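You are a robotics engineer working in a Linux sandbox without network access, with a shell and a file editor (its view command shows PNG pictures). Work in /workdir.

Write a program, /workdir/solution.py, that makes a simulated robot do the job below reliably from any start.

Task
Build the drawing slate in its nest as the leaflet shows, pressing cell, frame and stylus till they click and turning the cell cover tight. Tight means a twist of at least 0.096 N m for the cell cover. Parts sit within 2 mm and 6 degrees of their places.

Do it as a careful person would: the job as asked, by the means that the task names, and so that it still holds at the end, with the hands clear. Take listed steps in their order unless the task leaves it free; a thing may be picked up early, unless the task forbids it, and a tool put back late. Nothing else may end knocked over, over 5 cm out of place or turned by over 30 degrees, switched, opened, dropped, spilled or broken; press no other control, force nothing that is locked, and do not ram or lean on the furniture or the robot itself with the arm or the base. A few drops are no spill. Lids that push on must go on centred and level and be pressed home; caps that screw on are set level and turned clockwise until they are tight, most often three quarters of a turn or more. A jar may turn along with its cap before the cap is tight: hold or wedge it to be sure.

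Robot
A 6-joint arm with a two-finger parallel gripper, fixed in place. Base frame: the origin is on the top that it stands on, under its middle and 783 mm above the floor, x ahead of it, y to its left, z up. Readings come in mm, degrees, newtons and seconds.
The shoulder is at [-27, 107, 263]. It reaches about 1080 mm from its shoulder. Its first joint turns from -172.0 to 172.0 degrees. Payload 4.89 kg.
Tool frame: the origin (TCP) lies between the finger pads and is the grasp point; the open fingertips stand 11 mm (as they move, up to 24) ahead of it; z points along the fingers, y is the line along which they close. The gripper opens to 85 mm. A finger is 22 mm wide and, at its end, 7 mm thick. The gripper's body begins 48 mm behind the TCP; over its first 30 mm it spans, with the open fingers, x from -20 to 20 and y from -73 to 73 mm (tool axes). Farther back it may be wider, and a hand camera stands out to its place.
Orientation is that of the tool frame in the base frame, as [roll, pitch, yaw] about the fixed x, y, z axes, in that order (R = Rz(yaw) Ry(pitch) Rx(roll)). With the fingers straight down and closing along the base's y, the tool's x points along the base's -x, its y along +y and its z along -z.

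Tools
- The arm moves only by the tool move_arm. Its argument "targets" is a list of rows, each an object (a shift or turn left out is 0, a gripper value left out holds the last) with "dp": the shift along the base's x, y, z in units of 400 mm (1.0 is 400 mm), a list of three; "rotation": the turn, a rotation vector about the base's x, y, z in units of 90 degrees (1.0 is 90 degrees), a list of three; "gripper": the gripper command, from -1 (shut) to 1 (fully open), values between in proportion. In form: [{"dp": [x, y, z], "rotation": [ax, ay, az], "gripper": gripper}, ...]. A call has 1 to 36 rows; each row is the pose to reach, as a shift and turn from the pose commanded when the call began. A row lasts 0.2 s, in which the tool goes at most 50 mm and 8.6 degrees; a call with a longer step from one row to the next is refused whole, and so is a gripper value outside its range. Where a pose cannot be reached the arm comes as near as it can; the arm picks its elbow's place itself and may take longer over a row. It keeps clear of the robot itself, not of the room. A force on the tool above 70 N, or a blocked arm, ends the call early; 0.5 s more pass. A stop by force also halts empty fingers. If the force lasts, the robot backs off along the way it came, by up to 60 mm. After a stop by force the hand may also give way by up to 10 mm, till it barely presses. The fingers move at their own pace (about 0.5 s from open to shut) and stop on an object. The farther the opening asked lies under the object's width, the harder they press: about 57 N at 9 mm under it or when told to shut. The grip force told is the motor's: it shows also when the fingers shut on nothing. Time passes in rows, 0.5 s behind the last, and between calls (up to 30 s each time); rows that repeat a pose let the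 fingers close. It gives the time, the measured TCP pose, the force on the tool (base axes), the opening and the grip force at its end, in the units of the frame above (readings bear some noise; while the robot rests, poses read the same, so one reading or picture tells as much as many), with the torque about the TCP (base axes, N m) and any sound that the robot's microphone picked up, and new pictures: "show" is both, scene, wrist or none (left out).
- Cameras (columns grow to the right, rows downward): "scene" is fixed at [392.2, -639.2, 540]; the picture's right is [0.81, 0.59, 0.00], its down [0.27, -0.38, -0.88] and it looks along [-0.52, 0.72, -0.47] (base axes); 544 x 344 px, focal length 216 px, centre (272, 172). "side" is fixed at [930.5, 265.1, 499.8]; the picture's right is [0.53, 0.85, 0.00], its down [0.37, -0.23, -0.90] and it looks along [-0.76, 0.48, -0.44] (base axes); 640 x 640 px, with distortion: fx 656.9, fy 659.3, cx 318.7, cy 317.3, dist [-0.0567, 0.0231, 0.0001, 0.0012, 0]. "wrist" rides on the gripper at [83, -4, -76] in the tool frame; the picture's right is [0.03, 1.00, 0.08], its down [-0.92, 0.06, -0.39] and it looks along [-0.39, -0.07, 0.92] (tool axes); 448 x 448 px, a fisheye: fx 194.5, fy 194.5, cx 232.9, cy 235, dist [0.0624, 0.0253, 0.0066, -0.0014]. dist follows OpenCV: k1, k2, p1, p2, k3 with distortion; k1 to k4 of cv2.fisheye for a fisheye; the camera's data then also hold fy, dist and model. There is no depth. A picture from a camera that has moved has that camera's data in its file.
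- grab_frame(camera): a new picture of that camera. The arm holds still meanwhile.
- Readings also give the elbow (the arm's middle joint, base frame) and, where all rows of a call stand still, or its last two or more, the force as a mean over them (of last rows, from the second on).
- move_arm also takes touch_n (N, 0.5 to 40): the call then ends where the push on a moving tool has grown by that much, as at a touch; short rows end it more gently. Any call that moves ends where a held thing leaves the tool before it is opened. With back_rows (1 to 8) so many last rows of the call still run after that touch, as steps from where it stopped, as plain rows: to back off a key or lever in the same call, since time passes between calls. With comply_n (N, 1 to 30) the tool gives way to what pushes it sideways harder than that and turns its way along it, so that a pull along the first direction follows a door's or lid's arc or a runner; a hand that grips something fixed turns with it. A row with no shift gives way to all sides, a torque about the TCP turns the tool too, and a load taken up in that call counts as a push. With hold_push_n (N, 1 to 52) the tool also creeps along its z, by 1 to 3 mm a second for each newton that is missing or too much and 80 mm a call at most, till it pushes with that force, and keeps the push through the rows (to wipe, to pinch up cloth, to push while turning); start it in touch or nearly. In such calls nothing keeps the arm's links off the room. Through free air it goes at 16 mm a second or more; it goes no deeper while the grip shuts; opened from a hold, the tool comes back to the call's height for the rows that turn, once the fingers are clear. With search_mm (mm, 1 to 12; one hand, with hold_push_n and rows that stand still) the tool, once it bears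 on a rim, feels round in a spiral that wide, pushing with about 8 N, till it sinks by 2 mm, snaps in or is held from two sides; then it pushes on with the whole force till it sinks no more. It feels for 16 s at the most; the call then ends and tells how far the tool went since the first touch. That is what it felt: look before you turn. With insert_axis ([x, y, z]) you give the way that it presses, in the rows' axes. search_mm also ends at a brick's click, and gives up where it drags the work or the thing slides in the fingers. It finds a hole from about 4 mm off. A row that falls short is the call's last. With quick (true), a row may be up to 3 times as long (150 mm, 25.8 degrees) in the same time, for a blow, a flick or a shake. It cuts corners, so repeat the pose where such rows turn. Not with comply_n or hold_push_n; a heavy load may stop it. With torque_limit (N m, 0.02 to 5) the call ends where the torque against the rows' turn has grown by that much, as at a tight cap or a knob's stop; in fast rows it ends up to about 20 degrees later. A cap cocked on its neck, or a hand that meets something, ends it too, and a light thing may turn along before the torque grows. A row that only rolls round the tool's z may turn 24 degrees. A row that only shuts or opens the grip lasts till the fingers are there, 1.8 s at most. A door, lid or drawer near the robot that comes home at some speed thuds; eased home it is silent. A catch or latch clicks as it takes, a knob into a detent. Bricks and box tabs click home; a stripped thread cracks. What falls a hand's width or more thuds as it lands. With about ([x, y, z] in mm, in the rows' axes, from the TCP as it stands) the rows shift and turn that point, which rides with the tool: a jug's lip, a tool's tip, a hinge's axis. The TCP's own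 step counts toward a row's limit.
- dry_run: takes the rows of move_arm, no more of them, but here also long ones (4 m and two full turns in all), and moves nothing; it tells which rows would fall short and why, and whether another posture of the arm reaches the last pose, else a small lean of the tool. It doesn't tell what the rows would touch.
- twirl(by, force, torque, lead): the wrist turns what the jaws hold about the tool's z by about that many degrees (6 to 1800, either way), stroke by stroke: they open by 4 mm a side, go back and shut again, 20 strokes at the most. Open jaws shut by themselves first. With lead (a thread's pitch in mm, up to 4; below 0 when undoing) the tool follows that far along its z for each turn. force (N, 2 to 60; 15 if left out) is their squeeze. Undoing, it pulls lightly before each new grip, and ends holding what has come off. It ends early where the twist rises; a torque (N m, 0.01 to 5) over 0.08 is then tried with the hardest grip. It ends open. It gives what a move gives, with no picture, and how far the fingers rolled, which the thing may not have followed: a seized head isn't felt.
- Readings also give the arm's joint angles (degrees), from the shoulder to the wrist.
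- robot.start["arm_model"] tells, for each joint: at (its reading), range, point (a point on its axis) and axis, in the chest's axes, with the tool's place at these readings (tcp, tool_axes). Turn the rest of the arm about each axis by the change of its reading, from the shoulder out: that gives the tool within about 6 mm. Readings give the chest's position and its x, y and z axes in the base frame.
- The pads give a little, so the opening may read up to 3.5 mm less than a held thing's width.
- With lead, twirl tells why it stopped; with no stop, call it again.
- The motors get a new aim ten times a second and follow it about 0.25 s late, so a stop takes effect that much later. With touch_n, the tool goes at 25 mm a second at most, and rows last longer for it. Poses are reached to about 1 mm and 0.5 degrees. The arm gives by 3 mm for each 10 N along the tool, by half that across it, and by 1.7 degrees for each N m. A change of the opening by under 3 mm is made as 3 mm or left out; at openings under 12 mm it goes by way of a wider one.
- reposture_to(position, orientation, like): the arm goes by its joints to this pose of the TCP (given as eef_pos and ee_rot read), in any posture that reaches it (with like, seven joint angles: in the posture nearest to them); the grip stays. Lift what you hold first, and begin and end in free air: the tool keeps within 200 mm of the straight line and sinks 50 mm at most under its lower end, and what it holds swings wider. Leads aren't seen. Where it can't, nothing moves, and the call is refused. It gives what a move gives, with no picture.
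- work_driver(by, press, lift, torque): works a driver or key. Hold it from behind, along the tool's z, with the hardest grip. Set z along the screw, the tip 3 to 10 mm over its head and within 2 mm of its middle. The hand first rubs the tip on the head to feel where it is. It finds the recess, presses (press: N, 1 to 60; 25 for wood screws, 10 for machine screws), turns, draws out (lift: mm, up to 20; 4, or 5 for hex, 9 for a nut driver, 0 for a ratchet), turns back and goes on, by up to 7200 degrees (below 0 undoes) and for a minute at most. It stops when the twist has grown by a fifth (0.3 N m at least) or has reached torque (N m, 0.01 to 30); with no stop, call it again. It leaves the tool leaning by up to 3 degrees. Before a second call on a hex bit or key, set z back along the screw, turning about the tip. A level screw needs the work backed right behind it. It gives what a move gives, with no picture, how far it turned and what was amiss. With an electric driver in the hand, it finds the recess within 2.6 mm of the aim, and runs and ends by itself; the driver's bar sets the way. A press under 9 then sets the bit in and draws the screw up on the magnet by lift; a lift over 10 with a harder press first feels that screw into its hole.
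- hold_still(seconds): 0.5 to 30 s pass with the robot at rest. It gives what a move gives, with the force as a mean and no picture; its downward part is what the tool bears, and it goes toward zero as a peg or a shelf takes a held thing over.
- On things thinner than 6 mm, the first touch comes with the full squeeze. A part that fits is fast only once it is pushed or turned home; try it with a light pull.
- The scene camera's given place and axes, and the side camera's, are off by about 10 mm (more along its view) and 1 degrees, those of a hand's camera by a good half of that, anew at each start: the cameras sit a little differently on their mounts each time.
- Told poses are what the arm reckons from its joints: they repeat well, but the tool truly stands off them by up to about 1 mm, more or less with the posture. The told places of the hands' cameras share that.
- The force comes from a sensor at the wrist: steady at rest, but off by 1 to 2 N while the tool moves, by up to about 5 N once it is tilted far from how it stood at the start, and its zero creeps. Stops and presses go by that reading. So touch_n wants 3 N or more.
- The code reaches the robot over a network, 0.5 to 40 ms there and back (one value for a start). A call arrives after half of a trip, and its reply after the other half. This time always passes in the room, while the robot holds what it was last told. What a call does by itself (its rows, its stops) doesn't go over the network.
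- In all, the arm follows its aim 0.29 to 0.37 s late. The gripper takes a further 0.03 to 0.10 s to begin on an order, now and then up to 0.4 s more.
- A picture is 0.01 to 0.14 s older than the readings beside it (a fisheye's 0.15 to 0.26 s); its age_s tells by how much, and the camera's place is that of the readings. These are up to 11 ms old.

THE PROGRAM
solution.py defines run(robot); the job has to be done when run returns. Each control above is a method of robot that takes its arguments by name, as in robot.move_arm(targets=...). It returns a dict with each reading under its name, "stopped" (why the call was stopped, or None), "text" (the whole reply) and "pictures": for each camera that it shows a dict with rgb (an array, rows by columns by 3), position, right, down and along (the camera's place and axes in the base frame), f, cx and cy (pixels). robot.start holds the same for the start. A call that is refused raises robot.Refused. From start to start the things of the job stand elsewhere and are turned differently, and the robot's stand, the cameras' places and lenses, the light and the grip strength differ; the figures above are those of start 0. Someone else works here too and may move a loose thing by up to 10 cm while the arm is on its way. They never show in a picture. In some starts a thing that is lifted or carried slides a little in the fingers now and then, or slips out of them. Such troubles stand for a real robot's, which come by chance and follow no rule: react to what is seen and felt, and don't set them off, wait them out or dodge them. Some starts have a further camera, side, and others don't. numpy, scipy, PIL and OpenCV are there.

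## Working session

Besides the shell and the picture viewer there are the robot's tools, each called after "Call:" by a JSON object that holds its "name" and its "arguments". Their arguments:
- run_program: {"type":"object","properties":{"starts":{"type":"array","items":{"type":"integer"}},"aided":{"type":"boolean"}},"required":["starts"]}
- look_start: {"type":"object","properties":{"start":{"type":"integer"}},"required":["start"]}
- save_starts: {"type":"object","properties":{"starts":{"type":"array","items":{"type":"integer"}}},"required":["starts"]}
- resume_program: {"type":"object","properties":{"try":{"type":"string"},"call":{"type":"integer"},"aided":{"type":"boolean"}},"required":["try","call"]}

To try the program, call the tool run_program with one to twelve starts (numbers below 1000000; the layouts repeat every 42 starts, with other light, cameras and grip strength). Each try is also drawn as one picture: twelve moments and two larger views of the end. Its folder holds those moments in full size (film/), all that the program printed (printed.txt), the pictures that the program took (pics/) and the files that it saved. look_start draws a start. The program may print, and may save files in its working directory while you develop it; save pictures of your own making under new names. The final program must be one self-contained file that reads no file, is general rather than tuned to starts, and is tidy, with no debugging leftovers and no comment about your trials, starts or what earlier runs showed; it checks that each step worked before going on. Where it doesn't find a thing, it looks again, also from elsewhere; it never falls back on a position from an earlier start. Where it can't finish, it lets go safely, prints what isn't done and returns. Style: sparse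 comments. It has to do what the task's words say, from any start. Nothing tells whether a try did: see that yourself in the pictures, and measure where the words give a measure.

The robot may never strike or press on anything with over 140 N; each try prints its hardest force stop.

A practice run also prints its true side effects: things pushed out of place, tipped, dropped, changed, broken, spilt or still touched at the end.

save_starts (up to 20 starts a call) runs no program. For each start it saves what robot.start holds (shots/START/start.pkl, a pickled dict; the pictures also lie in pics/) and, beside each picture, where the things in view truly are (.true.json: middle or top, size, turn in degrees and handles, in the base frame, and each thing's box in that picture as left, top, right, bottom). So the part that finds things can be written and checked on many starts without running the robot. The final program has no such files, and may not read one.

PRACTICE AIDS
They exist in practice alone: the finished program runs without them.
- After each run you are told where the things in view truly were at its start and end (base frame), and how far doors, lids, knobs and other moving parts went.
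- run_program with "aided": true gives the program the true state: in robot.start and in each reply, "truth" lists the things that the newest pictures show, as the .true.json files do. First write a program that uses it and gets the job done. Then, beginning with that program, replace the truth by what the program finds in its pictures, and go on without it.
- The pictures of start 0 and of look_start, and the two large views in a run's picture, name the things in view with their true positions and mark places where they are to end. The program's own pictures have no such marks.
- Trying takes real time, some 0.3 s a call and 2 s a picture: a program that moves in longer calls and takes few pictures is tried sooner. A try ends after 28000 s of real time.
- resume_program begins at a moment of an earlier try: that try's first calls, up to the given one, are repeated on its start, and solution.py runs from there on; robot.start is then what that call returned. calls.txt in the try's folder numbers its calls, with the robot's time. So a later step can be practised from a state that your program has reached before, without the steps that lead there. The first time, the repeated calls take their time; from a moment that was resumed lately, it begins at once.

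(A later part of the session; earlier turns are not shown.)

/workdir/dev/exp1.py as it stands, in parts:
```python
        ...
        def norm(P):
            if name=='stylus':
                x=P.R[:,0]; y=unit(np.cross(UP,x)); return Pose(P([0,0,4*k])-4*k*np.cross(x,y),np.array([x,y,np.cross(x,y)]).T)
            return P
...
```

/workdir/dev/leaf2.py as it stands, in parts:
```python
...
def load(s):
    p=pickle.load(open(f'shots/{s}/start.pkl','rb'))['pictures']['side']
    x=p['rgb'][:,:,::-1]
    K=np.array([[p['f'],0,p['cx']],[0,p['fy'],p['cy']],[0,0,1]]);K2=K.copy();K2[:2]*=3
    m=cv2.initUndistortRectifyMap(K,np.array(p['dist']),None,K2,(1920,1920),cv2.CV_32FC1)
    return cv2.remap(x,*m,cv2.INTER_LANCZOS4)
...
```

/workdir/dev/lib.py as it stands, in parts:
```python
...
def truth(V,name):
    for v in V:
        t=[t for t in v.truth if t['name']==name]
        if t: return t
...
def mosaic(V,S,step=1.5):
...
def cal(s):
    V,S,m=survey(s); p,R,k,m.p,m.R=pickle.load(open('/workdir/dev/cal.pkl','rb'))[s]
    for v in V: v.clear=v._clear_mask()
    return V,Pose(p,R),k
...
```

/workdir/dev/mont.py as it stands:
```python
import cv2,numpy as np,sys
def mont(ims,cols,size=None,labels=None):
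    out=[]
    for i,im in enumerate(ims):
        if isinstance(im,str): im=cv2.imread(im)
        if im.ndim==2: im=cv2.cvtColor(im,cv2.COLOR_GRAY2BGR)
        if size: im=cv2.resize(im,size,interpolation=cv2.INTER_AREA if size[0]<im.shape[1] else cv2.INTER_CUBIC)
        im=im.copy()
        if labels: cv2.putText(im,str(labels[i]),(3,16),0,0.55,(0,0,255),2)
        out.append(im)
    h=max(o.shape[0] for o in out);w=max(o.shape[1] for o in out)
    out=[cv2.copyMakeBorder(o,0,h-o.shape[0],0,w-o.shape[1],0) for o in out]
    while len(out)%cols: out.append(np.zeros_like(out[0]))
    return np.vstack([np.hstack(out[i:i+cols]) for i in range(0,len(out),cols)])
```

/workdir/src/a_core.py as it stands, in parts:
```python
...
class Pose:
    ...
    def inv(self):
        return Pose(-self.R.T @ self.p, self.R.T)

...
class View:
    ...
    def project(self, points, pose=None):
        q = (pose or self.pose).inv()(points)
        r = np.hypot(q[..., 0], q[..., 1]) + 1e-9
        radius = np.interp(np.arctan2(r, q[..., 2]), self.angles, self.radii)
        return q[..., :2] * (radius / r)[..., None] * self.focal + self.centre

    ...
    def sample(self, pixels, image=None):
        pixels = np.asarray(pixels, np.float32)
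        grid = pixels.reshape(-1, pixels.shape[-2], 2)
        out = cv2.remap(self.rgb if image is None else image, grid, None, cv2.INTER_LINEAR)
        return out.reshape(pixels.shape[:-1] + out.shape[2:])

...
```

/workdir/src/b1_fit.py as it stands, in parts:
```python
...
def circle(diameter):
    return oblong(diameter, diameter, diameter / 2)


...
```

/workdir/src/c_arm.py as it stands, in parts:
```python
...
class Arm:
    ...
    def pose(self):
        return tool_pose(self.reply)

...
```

```bash
cd /workdir && cat src/c_arm.py dev/exp1.py
```

```text
# ---------------------------------------------------------------- arm

class Arm:
    """Moves the tool, keeping track of the commanded pose that the rows refer to."""

    def __init__(self, robot):
        self.robot, self.reply = robot, robot.start
        self.aim = self.pose
        self.mount = Pose()
        self.room = lambda points: np.full(len(points), np.inf)
        self.hub = None
        model = robot.start["arm_model"]
        point, axis = np.array(model["point"], float), np.array(model["axis"], float)
        self.shoulder = point[0] + robot.start["chest position"]
        self.offset = (point[6] - point[0]) @ axis[1]
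        self.span = sum(np.linalg.norm(np.cross(point[b] - point[a], axis[1])) for a, b in ((1, 3), (3, 4)))
        self.wrist = abs((point[6] - point[4]) @ axis[5])
        self.hand = abs((model["tcp"] - point[5]) @ axis[6])
        camera = robot.start["pictures"]["wrist"]
        self.eye = self.pose.inv()(camera["position"])
        housing = self.pose.inv()(camera["position"] - 14 * np.array(camera["along"]))
        self.balls = np.array([[0, 0, z, 39] for z in range(-100, -290, -20)] + [[*housing, 28], [50, 0, -105, 18]]
                              + [[-50, y, z, 11] for y in (-7, 7) for z in (-85, -97, -108)]
                              + [[0, y, -62, 24] for y in (-45, -15, 15, 45)]
                              + [[0, y, -25, 20] for y in (-22, 22)] + [[0, y, 10, 14] for y in (-9, 9)], float)
        self.sounds = ""

    @property
    def pose(self):
        return tool_pose(self.reply)

    @property
    def gap(self):
        return self.reply["finger_gap"]

    def bearing(self, p):
        """Angle of the first joint that brings the wrist over p."""
        v = np.asarray(p) - self.shoulder
        return heading(v) - np.degrees(np.arcsin(min(1.0, self.offset / np.hypot(*v[:2]))))

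    def posture(self, pose):
        """Spare reach (mm) and the last joint's angle at a pose."""
        along = pose.R[:, 2]
        centre = pose.p - self.hand * along
        out, side, _ = turn([0, 0, self.bearing(centre)]).T
        link = unit(np.cross(along, side))
        arm = centre - self.wrist * link - self.shoulder
        roll = np.degrees(np.arctan2(np.cross(pose.R[:, 0], link) @ along, -pose.R[:, 0] @ link))
        stretch = np.hypot(arm @ out, arm[2])
        return min(self.span - stretch, stretch - 190), roll

    def clearance(self, pose):
        return np.min(self.room(pose(self.balls[:, :3])) - self.balls[:, 3]) - 5

    def strain(self, pose):
        """Grows as a pose nears the arm's limits or the leaflet; infinite beyond them."""
        spare, roll = self.posture(pose)
        margins = np.array([spare - 8, 168 - abs(roll), self.clearance(pose) * 2])
        return np.inf if margins.min() < 0 else np.maximum(0, 20 - margins).sum() / 3 + abs(roll) / 60

    def allows(self, pose):
        return self.strain(pose) < np.inf

    def line(self, a, b, step=45.0, spin=8.0):
        """Poses from a to b, rolling the way that the last joint's range permits."""
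        def split(pose):
            lean = swing(-UP, pose.R[:, 2])
            roll = wrap(heading(-turn(-lean) @ pose.R[:, 0]) - self.bearing(pose.p))
            return np.r_[pose.p, lean, roll + self.bearing(pose.p)]
        a, b = split(a), split(b)
        count = max(1, int(np.ceil(max(np.linalg.norm((b - a)[:3]) / step, np.linalg.norm((b - a)[3:]) * 1.1 / spin))))
        return [Pose(x[:3], turn(x[3:6]) @ down(x[6])) for x in np.linspace(a, b, count + 1)[1:]]

    def follow(self, poses, gap=None, **options):
        """Runs the poses as rows; tells why the arm stopped early, if it did."""
        for first in range(0, len(poses), 36):
            part = poses[first:first + 36]
            rows = [{"dp": ((q.p - self.aim.p) / 400).tolist(),
                     "rotation": (turn_of(q.R @ self.aim.R.T) / 90).tolist()} for q in part]
            if gap is not None:
                rows = [dict(row, gripper=float(np.clip(gap / 42.5 - 1, -1, 1))) for row in rows]
            self.reply = self.robot.move_arm(targets=rows, **options)
            self.sounds += str(self.reply.get("heard", ""))
            short = [line for line in self.reply["text"].splitlines() if "out of reach" in line]
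            stopped = self.reply["stopped"] or " ".join(short)
            self.aim = self.pose if stopped else part[-1]
            if stopped:
                return stopped
        return ""

    def through(self, poses, gap=None, step=45.0):
        """Moves through free air."""
        rows = [q for a, b in zip([self.aim] + poses, poses) for q in self.line(a, b, step)]
        stopped = self.follow(rows + rows[-1:] * 2, gap)
        if np.linalg.norm(self.pose.p - self.aim.p) > 1.3 or np.linalg.norm(turn_of(self.pose.R @ self.aim.R.T)) > 1:
            self.aim = self.pose
        if stopped:
            raise Trouble(stopped)

    def travel(self, goal, level, gap=None):
        """Goes up to the level, over to the goal round the leaflet, and down."""
        start, end = (q.shifted(UP * max(0.0, level - q.p[2])) for q in (self.aim, goal))
        routes = [[start, end]]
        if self.hub is not None:
            hub = np.r_[self.hub[:2], max(start.p[2], end.p[2])]
            routes += [[start, Pose(start.p, end.R), end], [start, Pose(end.p, start.R), end],
                       [start, Pose(hub, start.R), Pose(hub, end.R), end]]

        def margin(route):
            rows = [q for a, b in zip(route, route[1:]) for q in self.line(a, b, 25, 15)]
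            return min(0.0, *(min(self.clearance(q), self.posture(q)[0] - 4) for q in rows))
        self.through(max(routes, key=margin) + [goal], gap)

    def settle(self, goal):
        """Comes to a pose exactly; the joints ignore tiny steps, so each try starts from a little way off."""
        aim = goal
        for _ in range(4):
            aside = Pose(aim.p + turn([0, 0, self.bearing(aim.p)]) @ [0, 2.5, 4], turn([0, 0, 1.5]) @ aim.R)
            if self.follow(self.line(self.aim, aside, 20) + [aside, aim.shifted(2 * UP), aim, aim]):
                raise Trouble("something is in the way")
            miss, twist = goal.p - self.pose.p, turn_of(goal.R @ self.pose.R.T)
            if np.linalg.norm(miss) < 0.22 and np.linalg.norm(twist) < 0.2:
                break
            aim = Pose(aim.p + miss, turn(twist) @ aim.R)

    def shift(self, by, step=20.0, **options):
        return self.follow(self.line(self.aim, self.aim.shifted(by), step), **options)

    def feel(self, depth, step=1.2):
        """Sinks slowly; tells whether it met something."""
        return bool(self.shift(-depth * UP, step, touch_n=3.5))

    def jaws(self, gap):
        self.follow([self.aim] * 3, gap)

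    def push(self, force, rows=6):
        """Bears down with a force; the commanded pose then lies deeper than the tool by the arm's give."""
        self.follow([self.aim] * rows, hold_push_n=force)
        along = self.aim.R[:, 2]
        self.aim = self.aim.shifted(along * ((self.pose.p - self.aim.p) @ along - 0.29 * (self.reply["ft_force"] @ along)))

    def look(self):
        picture = self.robot.grab_frame(camera="wrist")["pictures"]["wrist"]
        return View(picture, self.pose, self.gap, self.mount)


import pickle,time,traceback
def run(robot):
    try: exp(robot)
    except Exception: traceback.print_exc()
    pickle.dump(dict(L=L),open('log.pkl','wb')); open('log.txt','w').write('\n'.join(TXT))
L=[];TXT=[]
def exp(robot):
    np.set_printoptions(suppress=True,precision=2)
    arm=Arm(robot)
    def log(*a): TXT.append(' '.join(str(x) for x in a))
    def shot(tag):
        r=robot.grab_frame(camera='wrist'); pic=r['pictures']['wrist']
        L.append(dict(tag=tag,pic=pic,p=arm.pose.p,R=arm.pose.R,gap=arm.gap,truth=r['truth'],mount=(arm.mount.p.copy(),arm.mount.R.copy())))
        return View(pic,arm.pose,arm.gap,arm.mount)
    b0=arm.bearing(arm.pose.p); S=None
    for d in (0,45,-45):
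        b=b0+d; Z=turn([0,0,b])
        arm.travel(Pose(np.r_[arm.shoulder[:2],0]+Z@[560,arm.offset,330],down(b)@turn([0,-15,0])),330)
        S=spot_nest(shot('search'))
        if S: break
    def room(P):
        q=S.inv()(P)
        return np.max([95-q[:,0],(-110+.5*q[:,2]-q[:,1])*.89,q[:,2]-285],0)
    arm.room=room; arm.hub=S([-100,-140,0]); eye=arm.eye
    def at(c,h,yaw):
        R=down(S.yaw+yaw); p=S([c[0],c[1],0])-R@eye; p[2]=S.p[2]+h
        return Pose(p,R)
    arm.travel(at((-40,-10),120,0),120); C=[shot('nest')]; S=spot_nest(C[0]) or S
    for c,h,yaw in (((0,30),60,-90),((-60,0),60,0),((0,-30),60,90)):
        arm.travel(at(c,h,yaw),70); C.append(shot('cal'))
    S,k,q=calibrate(C,S); log('cal',S.p,S.yaw,k,q,arm.mount.p,turn_of(arm.mount.R))
    def tipz(): return arm.pose([0,0,tip_length(arm.gap)])[2]
    zs=[]
    for x,y in ((-18,26),(-18,-26),(4,0),(25,0),(-18,58)):
        arm.travel(Pose(S([x*k,y*k,24+20]),down(S.yaw)),S.p[2]+50,0)
        arm.feel(40,1.8); arm.shift(UP*2); arm.feel(4,.5); z1=tipz(); arm.push(3); log('touch',x,y,z1-S.p[2],tipz()-S.p[2],arm.reply['ft_force']); zs.append(tipz()); arm.shift(UP*10)
    dz=zs[0]-2.4*k-S.p[2]; S.p[2]+=dz; arm.mount.p+=C[0].told.R.T@UP*dz
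    for x,yaw in ((0,-70),(40,0),(0,70)):
        arm.travel(Pose(S([x,0,42]),down(S.yaw+yaw)),S.p[2]+42,85); C.append(shot('cal2'))
    S,k,q=calibrate(C,S,True); log('cal',S.p,S.yaw,k,q,arm.mount.p,turn_of(arm.mount.R)); L[0]['S']=(S.p,S.R,k)
    O=[]
    for c,h,yaw in (((-340,30),140,0),((-340,-150),140,0),((-120,-140),130,0),((90,-190),130,-50)):
        q=at(c,h,yaw)
        while not arm.allows(q): q=q.shifted(-S.R[:,0]*10)
        arm.travel(q,130); O.append(shot('over'))
    LF,sc=search(C+O,LEAFLET,[S@Pose([118,-85,-8],turn([0,0,a])) for a in range(-8,9,2)],30,2); log('leaflet',S.inv()(LF.p),sc)
    face=(LF@Pose(R=turn([-28,0,0]))).inv()
    arm.room=lambda P: np.linalg.norm(np.maximum(0,abs(face(P)-[230,2,160])-[230,5,165]),axis=1)
    parts={p.name:p.scaled(k) for p in make_parts()}
    NAMES=dict(magnet='round magnet',cell='coin cell',cover='cell cover',key='erase key',slider='lock slider',stylus='stylus',board='slate circuit board',screen='screen panel',frame='slate frame')
    level=S.p[2]+60
    def guess(name,inslate=False):
        for l in L[::-1]:
            for t in l['truth']:
                if t['name']==NAMES[name] and (abs(S.inv()(t['centre'])[:2])<[70,45]).all()==inslate:
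                    return Pose(t['centre']-UP*parts[name].size[2]/2,turn([0,0,t['yaw']])),t
    def topview(c,h=55):
        o=[]
        for yaw in range(-165,166,15):
            for lean in (0,10,20,30):
                for f in(1,.6):
                    b=arm.bearing(c); R=turn(turn([0,0,b])@[0,-lean,0])@down(b+yaw)
                    q=Pose(np.r_[(c-f*R@eye)[:2],S.p[2]+h],R)
                    o.append((arm.strain(q)+lean+(1-f)*20+np.linalg.norm(turn_of(R@arm.aim.R.T))/60,q))
        return min(o,key=lambda x:x[0])[1]
    def measure(part,W,P,tilt=None):
        tilt=tilt if tilt is not None else 8 if part.name in('frame','stylus') else .3
        if part.colour: P,_=refine(W,part.shape,P,(3,2,tilt,5),part.colour,(14,10,7,4) if tilt>5 else (5,4))
        return refine(W,part.shape,P,(1,1,tilt,3))
    def state(tag): log('  ',tag,'tip',S.inv()(arm.pose([0,0,tip_length(arm.gap)])),'F',arm.reply['ft_force'],'M',arm.reply['moment'],'gap',arm.gap,arm.reply['grasp_force'],arm.reply['stopped'],'|',arm.sounds,'t',arm.reply['time']); arm.sounds=''
    def move(name,goal):
        part=parts[name]; P,t=guess(name)
        arm.travel(topview(P.p,90 if name=='frame' else 55),level,85); W=[shot(name+':top')]; P,t=guess(name)
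        P,q=measure(part,W,P)
        def hold(g,flip,lean):
            R=down(g[2]+flip)@turn([0,lean,0]); return Pose(np.r_[g[:2],part.tip]-R[:,2]*tip_length(g[3]),R)
        def norm(P):
            if name=='stylus':
                x=P.R[:,0]; y=unit(np.cross(UP,x)); return Pose(P([0,0,4*k])-4*k*np.cross(x,y),np.array([x,y,np.cross(x,y)]).T)
            return P
        P=norm(P); o=[]
        for g in part.grips:
            for flip in (0,180):
                for lean in (0,-6,6):
                    H=hold(g,flip,lean); c=arm.strain(P@H)+g[4]+abs(lean)
                    if c<np.inf:
                        for a in range(0,360,part.period or 15):
                            G=goal@Pose(R=turn([0,0,a])); T=G@H
                            o.append((c+arm.strain(T)+(abs(wrap(T.yaw-S.yaw,180))/30 if name=='magnet' else 0),H,G,g[3]))
        c,H,G,w=min(o,key=lambda x:x[0]); log(name,'cost',c,'w',w)
        up=part.size[2]-part.tip+8
        arm.travel((P@H).shifted(UP*up),level,w+10); W.append(shot(name+':pre')); P2,t=guess(name)
        if np.linalg.norm(P2.p-P.p)>8: log('MOVED'); return move(name,goal)
        P,q=measure(part,W,P); P=norm(P); log('  meas',P([0,0,part.size[2]/2])-t['centre'],wrap(P.yaw-t['yaw']),P.tilt,t['tilt'],q,'z',P.p[2]-S.p[2])
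        up-=5; arm.settle((P@H).shifted(UP*up)); hit=arm.feel(up,1.8); log('  at grip',hit,arm.pose.p-(P@H).p); shot(name+':open')
        arm.jaws(max(0,w-5)); state('gripped'); shot(name+':grip')
        H=P.inv()@arm.pose; H=Pose(H.p-H.R[:,1]*((H.p-[0,0,0])@H.R[:,1]-(min(o,key=lambda x:x[0])[1].p@H.R[:,1])),H.R)
        up={'slider':12,'frame':14,'stylus':10}.get(name,8)
        arm.travel((G@H).shifted(UP*(up+4)),level); arm.settle((G@H).shifted(UP*up)); shot(name+':above'); log('  above',(guess(name,True) or [0,0])[1],S.inv()(G.p))
        hit=arm.feel(up+1.5,1); log('  down',hit,(arm.pose.p-(G@H).p)@S.R); state('down'); shot(name+':down')
        return G,H,w
    def verify(name,G,w):
        part=parts[name]
        arm.shift(UP*14); arm.through([arm.aim.shifted(UP*6)],max(w+10,40)); W=[shot(name+':after')]
        arm.travel(topview(G.p,80 if name=='frame' else 55),level,85); W.append(shot(name+':check'))
        P,q=measure(part,W,G,4); D=G.inv()@P; S2,q2=refine(W,RIM,S,(.5,0,0,.5),reaches=(2,1.5))
        log('  CHECK',name,(P.p-G.p)@S.R,turn_of(D.R),q,'slate',(S2.p-S.p)@S.R,S2.yaw-S.yaw)
        for t in L[-1]['truth']:
            if t['name']==NAMES[name]: log('  truth',S.inv()(t['centre'])/k,wrap(t['yaw']-S.yaw),t['tilt'])
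        return P
    def seat(x,y,z): return Pose(np.array([x,y,z])*k)
    def simple(name,goal):
        G,H,w=move(name,goal); arm.jaws(w+5); state('released'); return verify(name,G,w)
    def press(P,gap,yaws,forces):
        q=min((Pose(P+UP*(tip_length(gap)+7),down(S.yaw+a)) for a in yaws),key=arm.strain)
        arm.travel(q,level,gap); arm.settle(q); arm.feel(10,1); state('touch')
        for f in forces:
            arm.push(f); c=arm.sounds; state('push %d'%f)
            if c: log(arm.reply['text'])
        arm.push(3); state('ease')
    for x in (-40,4): simple('magnet',S@seat(x,0,2.4))
    B=simple('board',S@seat(53,0,6.6)); B=Pose(np.r_[B.p[:2],S.p[2]+6.6*k],turn([0,0,B.yaw]))
    simple('cell',B@seat(0,15.5,1.6)); press((B@seat(0,15.5,4.8)).p,0,range(-90,91,15),(4,8,14,20,28,36)); verify('cell',B@seat(0,15.5,1.6),0)
    simple('slider',S@seat(16,-37.8,2.4)); simple('key',B@seat(0,-18.2,1.6)); simple('screen',S@seat(-18,0,9))
    simple('frame',S@seat(0,0,8.5)); press((S@seat(-6,0,15.1)).p,64*k,[0],(4,8,14,20,28,36,44,50)); F=verify('frame',S@seat(0,0,8.5),64)
    F=Pose(np.r_[F.p[:2],S.p[2]+8.5*k],turn([0,0,F.yaw]))
    G,H,w=move('cover',F@seat(53,15.5,3.1)); arm.push(4); state('push')
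    c=(F@seat(53,15.5,3.1)).p; log([a for a in range(-180,180,10) if arm.allows(Pose(arm.aim.p,down(S.yaw+a)))],wrap(arm.aim.yaw+180-S.yaw))
    arm.jaws(w+8); verify('cover',G,w)
    G,H,w=move('stylus',F@seat(-18,36,7.5))
    for f in (4,8,14,20,28): arm.push(f); state('push %d'%f)
    arm.push(3); arm.jaws(w+6); verify('stylus',G,w)
    for x,y,yaw in ((-48,45,-90),(12,45,-90),(0,36,0),(0,10,90)):
        arm.travel(Pose(S([x,y,48]),down(S.yaw+yaw)),level,85); shot('final')
```

```bash
cd /workdir && cat dev/lib.py dev/geo.py dev/survey.py dev/mkcal.py; cat dev/exp2.py
```

```text
import sys,glob,pickle,os,re
sys.path.insert(0,'/workdir/dev')
from mont import mont
for f in sorted(glob.glob('/workdir/src/*.py')): exec(compile(open(f).read(),f,'exec'))
np.set_printoptions(suppress=True,precision=2,linewidth=200)
def survey(s):
    f=sorted(g for g in glob.glob(f'/workdir/runs/*_start{s}/log.pkl') if 9<=int(g.split('/')[-2][:3])<=SURV)[-1]
    d=pickle.load(open(f,'rb')); m=Pose(); V=[]
    for l in d['L']:
        v=View(l['pic'],Pose(l['p'],l['R']),l['gap'],m); v.tag=l['tag']; v.truth=l['truth']; v.l=l; V.append(v)
    return V,Pose(*d['S']),m
SURV=13
def truth(V,name):
    for v in V:
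        t=[t for t in v.truth if t['name']==name]
        if t: return t
def bgr(x): return np.ascontiguousarray(np.clip(x,0,255).astype(np.uint8)[:,:,::-1])
def mosaic(V,S,step=1.5):
    acc=0;w=0
    for v in V:
        if v.tag in('over','nest'):
            P=Plan(v,S@Pose([-110,-50,0]),(760,500),step)
            G=P.place(np.stack(np.meshgrid(np.arange(P.rgb.shape[1]),np.arange(P.rgb.shape[0])),-1))
            k=(P.clear+1e-9)*(200/np.linalg.norm(G-v.pose.p,axis=-1))**30
            acc=acc+P.rgb*k[...,None];w=w+k[...,None]
    return bgr((acc/w)[::-1])
def close0():
    L=pickle.load(open('/workdir/runs/006_start0/log.pkl','rb')); x=np.load('/workdir/dev/x0.npy'); m=Pose(x[:3],turn(x[3:])); V=[]
    for l in L:
        v=View(l['pic'],tool_pose(dict(eef_pos=l['p'],ee_rot=l['rot'])),l['gap'],m); v.tag=l['tag']; v.truth=l['truth']; v.l=l; V.append(v)
    return V,m
class Zoom:
    """perspective crop aimed at a point"""
    def __init__(s,v,P,size,n=400,up=None):
        d=unit(np.array(P,float)-v.pose.p); ex=unit(np.cross(d,UP if up is None else up)); ey=np.cross(d,ex)
        s.v=v; s.P=np.array(P,float); s.R=np.array([ex,ey,d]).T; s.k=n/size; s.n=n
        g=(np.arange(n)-(n-1)/2)/s.k; X,Y=np.meshgrid(g,g)
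        uv=v.project(s.P+X[...,None]*ex+Y[...,None]*ey).astype(np.float32)
        s.im=bgr(cv2.remap(v.rgb,uv,None,cv2.INTER_CUBIC))
    def px(s,Q):
        q=(np.asarray(Q,float)-s.v.pose.p)@s.R; D=np.linalg.norm(s.P-s.v.pose.p)
        return q[...,:2]/q[...,2:]*D*s.k+(s.n-1)/2
    def dots(s,Q,c=(0,0,255),r=1):
        for p in s.px(Q).reshape(-1,2): cv2.circle(s.im,(int(p[0]*8),int(p[1]*8)),int(r*8),c,-1,cv2.LINE_AA,3)
        return s
def cal(s):
    V,S,m=survey(s); p,R,k,m.p,m.R=pickle.load(open('/workdir/dev/cal.pkl','rb'))[s]
    for v in V: v.clear=v._clear_mask()
    return V,Pose(p,R),k
def runlog(r,last=True):
    d=pickle.load(open(glob.glob(f'/workdir/runs/{r}/log.pkl')[0],'rb')); m=Pose(*d['L'][-1]['mount']); V=[]
    for l in d['L']:
        v=View(l['pic'],Pose(l['p'],l['R']),l['gap'],m); v.tag=l['tag']; v.truth=l.get('truth') or []; v.l=l; V.append(v)
    p,R,k=d['L'][0].get('S',(0*UP,np.eye(3),1))
    return V,Pose(p,R),k
import sys; sys.path.insert(0,'/workdir/dev')
from lib import *
class NS(dict):
    __getattr__=dict.__getitem__
_ob=oblong
def rect(l,w,l0,w0,r=0): return _ob(l0,w0,r)*[l/l0,w/w0]
def circ(d,d0): return circle(d0)*d/d0
def prism(o,z0,z1,full=False,**k):
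    s=loft(o,(0,2),sharp=True,**{'tone':(1,1,1),**k}); s=s.only(lambda x,y,z:(z>1.9)|full); e=s.edges.copy(); e[:,0,2]=z0+e[:,0,2]/2*(z1-z0)
    sol=[(n,np.where(n[:,2]>.9,z1,np.where(n[:,2]<-.9,-z0,d))) for n,d in s.solids]
    return Shape(e,s.traits,sol)
def pfit(views,model,P,reaches=(4,3,2,1.5),inside=None):
    names=list(P); x0=np.array([P[n][0] for n in names],float)
    b=lambda x: model(NS(zip(names,x0+x)))
    x,q=fit(views,b,[P[n][1] for n in names],inside,reaches)
    r=NS(zip(names,x0+x)); print(' '.join(f'{n}={r[n]:.2f}' for n in names if P[n][1]),'q',q.round(2))
    return r,b(x)
def over(v,shape,P,size,n=500,up=None,r=.8):
    z=Zoom(v,P,size,n,up); seen,o=shape.shown(v.pose.p)
    return z.dots(shape.edges[seen&o,0],(0,0,255),r).dots(shape.edges[seen&~o,0],(0,255,255),r).im
def backmodel(p):
    k=1.005
    s=prism(rect(p.L,p.W,150,92,7),0,p.H,solid=False,tone=(-.3,0,1))
    s+=prism(rect(p.L-2*p.t,p.W-2*p.t,146,88,5),p.fl,p.H,hole=True)
    for x in (p.m1,p.m2):
        s+=(prism(circ(p.od,23),p.fl,p.rh,solid=False)+prism(circ(p.id,20),p.fl,p.rh,hole=True)).at([x,p.my,0])
    for x in (p.r1,p.r2): s+=prism(rect(p.rw,56,2,56),p.fl,p.ribh).at([x,0,0])
    for sx in (-1,1):
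        for sy in (-1,1):
            s+=prism(rect(9,p.bt,9,2),p.fl,p.bh).at([p.sx+sx*(p.bx-4),sy*(p.by+p.bt/2),0])
            s+=prism(rect(p.bt,9,2,9),p.fl,p.bh).at([p.sx+sx*(p.bx+p.bt/2),sy*(p.by-4),0])
    for x in (p.p1,p.p2): s+=(prism(circ(p.pd,6),p.fl,p.ph)+prism(circ(p.pd2,3),p.ph,p.ph2)).at([x,p.py,0])
    for y in (p.s1,p.s2): s+=prism(rect(p.sl,p.sw,14,2),p.fl,p.sh).at([p.sxx,y,0])
    s+=(prism(rect(p.kl+2*p.kt,p.kw+2*p.kt,18,11),p.fl,p.kh,solid=False)+prism(rect(p.kl,p.kw,16,9),p.fl,p.kh,hole=True)).at([p.kx,p.ky,0])
    return s.at([p.x,p.y,p.z],turn([p.a,p.b,0])@turn([0,0,p.yaw]),k)
import pickle
def run(robot):
    arm=Arm(robot); L=[]; T={}
    def shot(tag):
        r=robot.grab_frame(camera='wrist'); pic=r['pictures']['wrist']
        L.append(dict(tag=tag,pic=pic,p=arm.pose.p,R=arm.pose.R,gap=arm.gap,truth=r['truth'],j=arm.reply['joint angles'],post=arm.posture(arm.pose)))
        return View(pic,arm.pose,arm.gap,arm.mount)
    b0=arm.bearing(arm.pose.p); S=None
    for d in (0,45,-45):
        b=b0+d; Z=turn([0,0,b])
        for rad in (450,560):
            try: arm.travel(Pose(np.r_[arm.shoulder[:2],0]+Z@[rad,arm.offset,330],down(b)@turn([0,-15,0])),330)
            except Trouble as e: print(arm.reply['text'][-400:])
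        S=spot_nest(shot('search'))
        if S: break
    def room(P):
        q=S.inv()(P)
        return np.max([95-q[:,0],(-115+.5*q[:,2]-q[:,1])*.89,q[:,2]-280],0)
    arm.room=room; arm.hub=S([-100,-140,0])
    eye=arm.pose.inv()(L[-1]['pic']['position'])
    def at(c,h,yaw):
        R=down(S.yaw+yaw); p=S([c[0],c[1],0])-R@eye; p[2]=S.p[2]+h
        return Pose(p,R)
    arm.travel(at((-40,-10),120,0),120); S=spot_nest(shot('nest')) or S
    for c,h,yaw in (((0,20),55,-90),((-50,0),55,0),((0,-20),55,90)):
        arm.travel(at(c,h,yaw),70); shot('cal')
    for c,h,yaw in (((-340,30),140,0),((-340,-150),140,0),((-120,-140),130,0),((90,-190),130,-50)):
        q=at(c,h,yaw)
        while not arm.allows(q): q=q.shifted(-S.R[:,0]*10)
        arm.travel(q,130); shot('over')
    def latest(name,near=None):
        for l in L[::-1]:
            for t in l['truth']:
                if t['name']==name and (near is None or np.linalg.norm(np.array(t['centre'])-near)>15): return np.array(t['centre'])
    m=None
    for name in ['round magnet','round magnet','coin cell','cell cover','erase key','lock slider','stylus','slate circuit board','screen panel','slate frame']:
        c=latest(name,m if name=='round magnet' else None); m=c
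        if c is None: continue
        h={'slate frame':75,'screen panel':55}.get(name,48)
        for tag,off in (('top',eye[:2]*.9),('pre',eye[:2]*.15)):
            best=None
            for yaw in range(-150,151,30):
                for lean in (0,10,20,30):
                    b=arm.bearing(c); R=turn(turn([0,0,b])@[0,-lean,0])@down(b+yaw)
                    o=R@eye*np.linalg.norm(off)/np.linalg.norm(eye[:2])
                    q=Pose(np.r_[c[:2]-o[:2],c[2]+h],R)
                    cost=abs(yaw-(0 if tag=='top' else 60))+lean*12
                    if arm.allows(q) and (best is None or cost<best[0]): best=(cost,q)
            if best is None: print('no view',name,tag); continue
            arm.travel(best[1],70,gap=85 if tag=='top' or name in('slate frame','screen panel') else 45); shot(name+':'+tag)
    pickle.dump(dict(L=L,S=(S.p,S.R),start=robot.start['truth']),open('log.pkl','wb'))
from geo import *
import time
out={}; E=[]; ims=[]
for s in range(36):
    V,S,m=survey(s); C=[v for v in V if v.tag in('cal','nest')]; t0=time.time()
    S,k,q=calibrate(C,S); t=truth(V,'slate back')[0]
    dz=t['centre'][2]-6.5*k-S.p[2]
    m.p+=C[0].told.R.T@UP*dz; S.p[2]+=dz
    out[s]=(S.p,S.R,k,m.p,m.R)
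    E.append([s,*(S.p-t['centre'])[:2],wrap(S.yaw-t['yaw']),k*150-t['size'][0],q])
    ims.append(over(C[1],(RIM+RIBS).at(S.p,S.R,k),S.p,190,620,S.R[:,1],.7)[100:520])
E=np.array(E); print(E.mean(0),E.std(0)); bad=np.argsort(-abs(E[:,1:5]).max(1))[:6]; print(E[bad]); print(np.sort(E[:,5]))
pickle.dump(out,open('dev/cal.pkl','wb'))
cv2.imwrite('v/a.png',mont([ims[i] for i in bad],3))
import pickle
def run(robot):
    arm=Arm(robot); D={}
    b=arm.bearing(arm.pose.p); Z=turn([0,0,b]); G=Pose(np.r_[arm.shoulder[:2],0]+Z@[760,arm.offset,330],down(b))
    def rec(k): D.setdefault(k,[]).append(np.r_[arm.aim.p-G.p,arm.pose.p-G.p,turn_of(arm.pose.R@G.R.T)])
    for n,d in (('x',np.eye(3)[0]),('y',np.eye(3)[1]),('z',UP),('t',Z[:,1])):
        arm.follow(arm.line(arm.aim,G)+[G]*2)
        for s in [1]*25+[-1]*25: arm.follow([arm.aim.shifted(d*.2*s)]); rec(n)
    rng=np.random.default_rng(0)
    for i in range(25):
        arm.follow([G.shifted([0,3,4])]*2+[G]*2); rec('same')
    for i in range(25):
        arm.follow([G.shifted(rng.normal(size=3)*5)]*2+[G]*2); rec('rand')
    pickle.dump(D,open('log.pkl','wb'))
```

```bash
cd /workdir && cat > dev/t.py <<'E'
import pickle,numpy as np
np.set_printoptions(suppress=True,precision=2,linewidth=200)
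D=pickle.load(open('runs/019_start0/log.pkl','rb'))
for k in 'xyzt':
    a=np.array(D[k]); print(k); print(a[::3,:6].T)
for k in ('same','rand'):
    a=np.array(D[k]); print(k); print((a[:,3:6]-a[:,:3]).T)
E
python dev/t.py; ls runs/014_start1 | head -20
```

```text
x
[[ 0.2   0.8   1.4   2.    2.6   3.2   3.8   4.4   5.    4.4   3.8   3.2   2.6   2.    1.4   0.8   0.2 ]
 [ 0.    0.    0.    0.    0.    0.    0.    0.    0.    0.    0.    0.    0.    0.    0.    0.    0.  ]
 [ 0.    0.    0.    0.    0.    0.    0.    0.    0.    0.    0.    0.    0.    0.    0.    0.    0.  ]
 [ 0.23  0.93  0.93  2.23  2.23  3.63  3.53  4.43  4.43  4.43  4.43  3.43  3.43  2.33  1.53  0.93  0.43]
 [-0.13  0.07  0.07  0.07  0.07 -0.23 -0.13 -0.23 -0.23 -0.23 -0.23 -0.23 -0.23 -0.03 -0.63  0.27 -0.23]
 [-0.2  -0.3  -0.2  -0.7  -0.6  -0.7  -0.6  -0.4  -0.5  -0.5  -0.5   0.3   0.4   0.    0.    0.1  -0.1 ]]
y
[[ 0.    0.    0.    0.    0.    0.    0.    0.    0.    0.    0.    0.    0.    0.    0.    0.    0.  ]
 [ 0.2   0.8   1.4   2.    2.6   3.2   3.8   4.4   5.    4.4   3.8   3.2   2.6   2.    1.4   0.8   0.2 ]
 [ 0.    0.    0.    0.    0.    0.    0.    0.    0.    0.    0.    0.    0.    0.    0.    0.    0.  ]
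 [ 0.43  0.03  0.23  0.33 -0.37  0.33 -0.17 -0.17  0.23  0.23 -0.17 -0.27  0.63  0.53  0.23  0.23  0.23]
 [-0.33  0.17  1.27  1.17  2.07  2.77  3.57  3.57  4.57  4.57  3.17  3.27  2.17  2.27  0.97  0.97 -0.33]
 [-0.1   0.1  -0.2  -0.1  -0.2  -0.3  -0.5  -0.5  -0.2  -0.2  -0.2  -0.1  -0.3  -0.3  -0.1  -0.2  -0.3 ]]
z
[[ 0.    0.    0.    0.    0.    0.    0.    0.    0.    0.    0.    0.    0.    0.    0.    0.    0.  ]
 [ 0.    0.    0.    0.    0.    0.    0.    0.    0.    0.    0.    0.    0.    0.    0.    0.    0.  ]
 [ 0.2   0.8   1.4   2.    2.6   3.2   3.8   4.4   5.    4.4   3.8   3.2   2.6   2.    1.4   0.8   0.2 ]
 [ 0.13  0.13  0.03  0.03  0.13  0.13  0.23  0.03  0.03  0.03  0.23  0.03  0.03  0.23  0.13  0.13  0.13]
 [ 0.07  0.07  0.07  0.07 -0.23 -0.23  0.27 -0.13 -0.13 -0.13 -0.03 -0.13 -0.13  0.07  0.07  0.07 -0.03]
 [ 0.3   0.9   1.6   1.6   2.6   2.7   3.7   4.5   4.5   4.5   3.7   3.    3.1   2.2   1.    1.    0.6 ]]
t
[[-0.13 -0.51 -0.89 -1.27 -1.65 -2.03 -2.41 -2.79 -3.17 -2.79 -2.41 -2.03 -1.65 -1.27 -0.89 -0.51 -0.13]
 [ 0.15  0.62  1.08  1.55  2.01  2.48  2.94  3.4   3.87  3.4   2.94  2.48  2.01  1.55  1.08  0.62  0.15]
 [ 0.    0.    0.    0.    0.    0.    0.    0.    0.    0.    0.    0.    0.    0.    0.    0.    0.  ]
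 [ 0.13 -0.37 -0.37 -1.07 -1.87 -1.77 -1.57 -1.97 -2.57 -2.17 -1.77 -1.77 -1.17 -0.57 -0.77 -0.87 -0.37]
 [-0.03  0.67  0.67  1.57  2.57  2.57  3.37  4.27  5.07  4.67  3.77  3.77  2.97  2.27  0.97  1.17  0.37]
 [ 0.6   0.4   0.4   0.5   0.2   0.3   0.2   0.1   0.1  -0.3  -0.1  -0.1  -0.3  -0.1  -0.1  -0.2  -0.3 ]]
same
[[ 0.73 -0.57 -0.57  0.13  0.13 -0.07 -0.17 -0.17 -0.17 -0.07 -0.17 -0.37 -0.37 -0.37 -0.47 -0.67  0.23  0.23  0.03 -0.17 -0.17 -0.27 -0.27 -0.37 -0.37]
 [-0.63  0.37  0.37 -0.53 -0.43 -0.23 -0.23 -0.23 -0.13 -0.03 -0.03 -0.13  0.37  0.37  0.37  0.27 -0.33 -0.33 -0.23 -0.23 -0.23 -0.23 -0.33 -0.33 -0.23]
 [ 0.   -0.2  -0.2   0.3   0.3   0.3   0.2   0.1   0.2   0.    0.2  -0.1   0.1   0.3   0.2   0.2  -0.1   0.    0.2   0.2   0.2   0.1   0.1   0.    0.1 ]]
rand
[[-0.37 -0.37 -0.07 -0.37  0.23 -0.07  0.43  0.13  0.13  0.03  0.13  0.03  0.13 -0.07 -0.57 -0.17 -0.27 -0.37  0.13 -0.17 -0.37 -0.27 -0.07  0.03 -0.07]
 [-0.13 -0.13 -0.03 -0.23 -0.13 -0.33  0.07  0.17 -0.13 -0.23  0.07  0.07  0.17  0.27 -0.13  0.07  0.07 -0.33 -0.03  0.07 -0.23 -0.23 -0.23 -0.23 -0.73]
 [ 0.    0.1   0.1  -0.2   0.   -0.3  -0.3  -0.5  -0.1  -0.8  -0.3  -0.2  -0.3  -0.2   0.1  -0.1   0.   -0.4  -0.3  -0.5  -0.1   0.   -0.1  -0.2   0.2 ]]
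calls.txt
film
film.png
log.pkl
log.txt
pics
printed.txt
solution.py
```

```bash
cd /workdir
cat > dev/t.py <<'E'
from geo import *
ims=[]
for s in (1,5,20,28):
    V,S,k=cal(s); ims.append(mosaic(V,S,1.0))
    print([ (v.tag,S.inv()(v.pose.p).round()) for v in V if v.tag in ('over','nest')])
cv2.imwrite('v/a.png',mont(ims,2))
E
python dev/t.py
```

```text
[('nest', array([-38., -15., 198.])), ('over', array([-341.,   28.,  218.])), ('over', array([-340., -152.,  218.])), ('over', array([-120., -141.,  209.])), ('over', array([  84., -192.,  208.]))]
[('nest', array([-40.,  -8., 188.])), ('over', array([-339.,   28.,  208.])), ('over', array([-339., -152.,  208.])), ('over', array([-119., -142.,  198.])), ('over', array([  91., -198.,  198.]))]
[('nest', array([-47.,  -6., 200.])), ('over', array([-264.,   20.,  210.])), ('over', array([-283., -161.,  209.])), ('over', array([ -93., -139.,  209.])), ('over', array([  47., -180.,  209.]))]
[('nest', array([-44., -11., 204.])), ('over', array([-341.,   28.,  225.])), ('over', array([-340., -153.,  225.])), ('over', array([-120., -141.,  215.])), ('over', array([  71., -189.,  215.]))]
```

View /workdir/v/a.png

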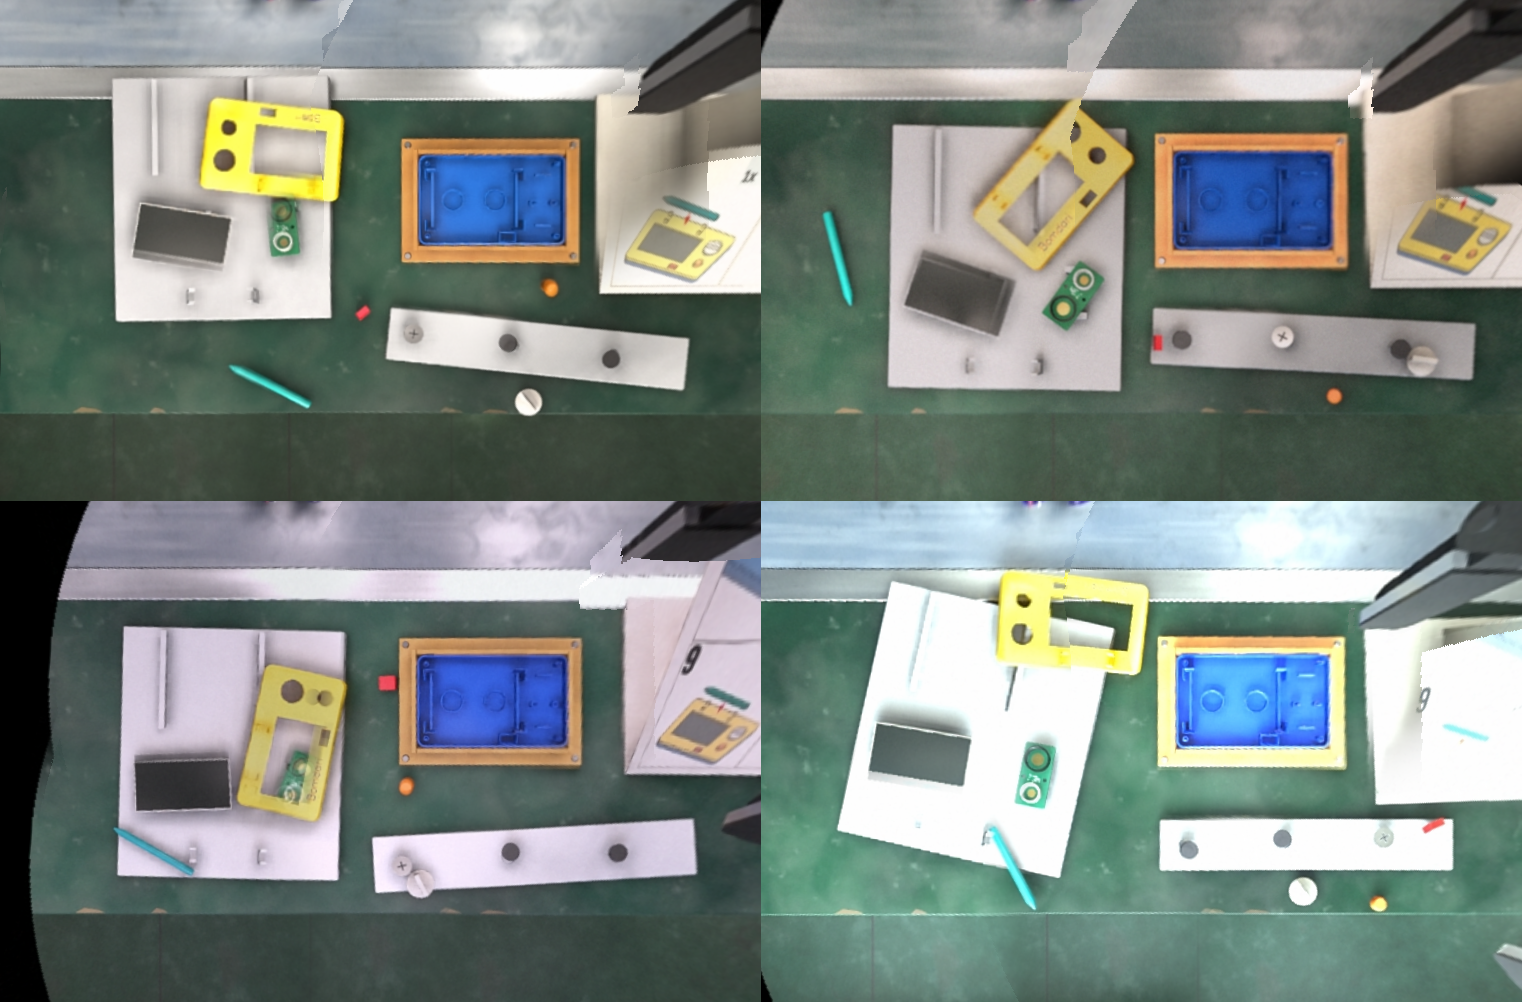

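```bash
cd /workdir && head -12 runs/014_start1/log.txt | cut -c1-200; cat > dev/t.py <<'E'
from geo import *
N=['round magnet','coin cell','cell cover','erase key','lock slider','stylus','slate circuit board','screen panel','slate frame']
D={n:[] for n in N}
for s in range(36):
    V,S,k=cal(s)
    if s==20: print(truth(V,'lock slider'), set(t['name'] for v in V for t in v.truth))
    if s==24: print(truth(V,'erase key'))
    for v in V:
        if v.tag.endswith(':top'):
            n=v.tag[:-4]; T=[t for t in v.truth if t['name']==n]
            if not T: continue
            t=min(T,key=lambda t:np.linalg.norm((t['centre']-v.pose.p)[:2]))
            c=np.array(t['centre']); r={'round magnet':5,'coin cell':7.5,'cell cover':10,'screen panel':20}.get(n,2)
            P=c+np.c_[circle(2*r),np.full(len(circle(2*r)),1.5)]
            col=np.median(v.sample(v.project(P)),0); g=v.rgb.mean(2)[v.clear>0]
            D[n].append([s,c[2]-S.p[2],*col,np.percentile(g,90),col.mean()/np.percentile(g,90),1-col.min()/col.max(),t['tilt']])
for n in N:
    a=np.array(D[n]); print(n); print(np.percentile(a[:,1:],[0,10,50,90,100],axis=0))
E
python dev/t.py
```

```text
cal [147.73 758.01   9.14] 77.1997791077043 0.9356233750248935 0.6801279702154759 [ 5.15  3.44 -7.37] [ 0.04  0.37 -0.52]
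touch -18 26 -9.024609109282423 -9.024609109282423 [0.1, -1.1, 2.4]
touch -18 -26 -8.824572274066032 -8.924572274066033 [-0.9, -1.4, 2.7]
touch 4 0 -6.124572274066033 -6.2245722740660305 [-0.7, -0.7, 2.5]
touch 25 0 -3.0244617685290542 -3.0244617685290542 [-0.8, -1.2, 2.6]
touch -18 58 -9.724461768529054 -9.724461768529054 [-0.7, -0.4, 2.1]
cal [147.79 758.23  -2.13] 76.85633394238015 0.937342941194032 0.5687618928944355 [ 5.28 -1.37  2.65] [-0.05  0.28 -0.2 ]
leaflet [109.63 -93.12  -7.98] 0.6718019929149717
magnet cost 0.06824577954676563 w 16.872172941492575
  meas [-0.13  0.59 -0.02] -0.053580081589586825 0.04948642813447745 0 [0.87 0.66] z 5.764746370199385
  at grip False [ 0.34 -0.3  -0.3 ]
   gripped tip [ 117.59 -160.72    7.27] F [-0.7, -0.1, 0.0] M [-0.01, -0.11, 0.02] gap 16.8 26.5 None |  t 123.2
[{'name': 'lock slider', 'centre': [643.0, 169.0, -2.0], 'size': [13.0, 7.0, 16.0], 'yaw': 134.0, 'tilt': 90, 'foot_top_z': [-5.0, 1.0]}] {'coin cell', 'slate frame', 'cell cover', 'slate parts board', 'slate leaflet', 'slate back', 'round magnet', 'stylus', 'battery', 'battery lead', 'lock slider', 'screen panel', 'small parts board', 'toy handle number two', 'slate circuit board', 'erase key', 'front shell'}
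[{'name': 'erase key', 'centre': [576.0, -410.0, -1.0], 'size': [14.0, 13.0, 13.0], 'yaw': -127.0, 'tilt': 90, 'foot_top_z': [-9.0, 7.0]}]
round magnet
[[  5.87  48.    51.08  52.51 155.67   0.28   0.01   0.  ]
 [  6.26  67.28  67.84  70.17 187.73   0.33   0.03   0.  ]
 [  7.36  87.04  86.72  88.07 217.5    0.39   0.08   0.  ]
 [  8.99 104.74 105.96 115.43 252.93   0.48   0.11   0.  ]
 [  9.12 134.1  143.69 151.23 255.     0.56   0.13   0.  ]]
coin cell
[[  4.87 118.3  113.87 118.23 185.67   0.54   0.02   0.  ]
 [  5.49 137.43 135.51 135.08 194.17   0.66   0.03   0.  ]
 [  6.42 169.59 167.92 171.24 208.5    0.79   0.06   0.  ]
 [  7.85 205.89 214.3  209.47 247.68   0.93   0.11   0.  ]
 [  8.12 227.73 230.92 241.92 255.     1.06   0.15   0.  ]]
cell cover
[[ -2.16 176.48 173.73 173.94 163.33   0.85   0.     0.  ]
 [ -1.85 191.18 192.25 182.06 181.     0.89   0.     0.  ]
 [ -0.89 228.43 235.39 227.19 215.17   1.04   0.04   0.  ]
 [  5.06 254.13 253.93 253.73 253.83   1.2    0.12   0.  ]
 [  5.61 254.83 254.65 254.4  255.     1.3    0.14  15.  ]]
erase key
[[ -2.48 202.    98.43   1.16 124.     0.56   0.47   0.  ]
 [ -2.15 225.38 129.78  47.52 174.27   0.62   0.5    0.  ]
 [ -1.6  249.86 153.36  75.6  217.67   0.73   0.7    0.  ]
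 [  4.03 254.82 187.77 121.45 253.6    0.94   0.8    0.  ]
 [  5.12 255.   239.37 133.05 254.67   1.44   1.    90.  ]]
lock slider
[[ -4.75 195.21  40.56  18.55 183.67   0.45   0.61   0.  ]
 [ -2.11 213.95  51.38  32.21 195.33   0.49   0.68   0.  ]
 [  0.55 237.08  68.29  65.27 209.83   0.58   0.75   0.  ]
 [  6.34 254.19  85.36  85.41 249.83   0.64   0.87  90.  ]
 [  7.61 254.96 118.95  96.97 255.     0.7    0.92  90.  ]]
stylus
[[ -5.09  21.33 147.8  143.76 172.67   0.48   0.54   0.  ]
 [ -4.1   33.11 158.12 162.28 186.17   0.58   0.57   0.  ]
 [ -3.21  65.84 183.87 183.2  210.5    0.7    0.67   5.  ]
 [  1.98  86.46 235.15 248.39 253.33   0.83   0.81  17.  ]
 [ 10.66 114.66 254.07 254.72 255.     0.96   0.87 165.  ]]
slate circuit board
[[  7.02  33.17  98.39  63.27 192.67   0.31   0.41   0.  ]
 [  7.12  38.12 102.6   72.7  197.5    0.34   0.49   0.  ]
 [  8.12  48.76 120.47  91.13 221.     0.41   0.58   0.  ]
 [  8.72  68.29 149.1  121.8  254.5    0.45   0.69   0.  ]
 [  8.92  76.78 166.76 133.84 255.     0.51   0.79   0.  ]]
screen panel
[[  7.02  39.09  44.25  42.5  191.     0.2    0.03   0.  ]
 [  7.12  43.9   46.68  45.42 206.     0.21   0.05   0.  ]
 [  7.89  49.54  53.73  53.81 228.     0.23   0.11   0.  ]
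 [  8.64  59.06  65.21  63.3  254.33   0.28   0.17   0.  ]
 [  8.83  69.63  84.17  81.61 255.     0.31   0.2    0.  ]]
slate frame
[[  2.13  42.5   47.35  35.98 176.     0.2    0.01   0.  ]
 [  5.36  59.63  80.51  65.74 195.5    0.3    0.02   0.5 ]
 [  8.43 185.56 187.6  184.7  223.83   0.84   0.07   5.  ]
 [ 11.95 222.8  225.2  224.9  251.5    0.94   0.2    9.  ]
 [ 12.83 235.93 242.64 240.01 254.67   0.98   0.41  11.  ]]
```

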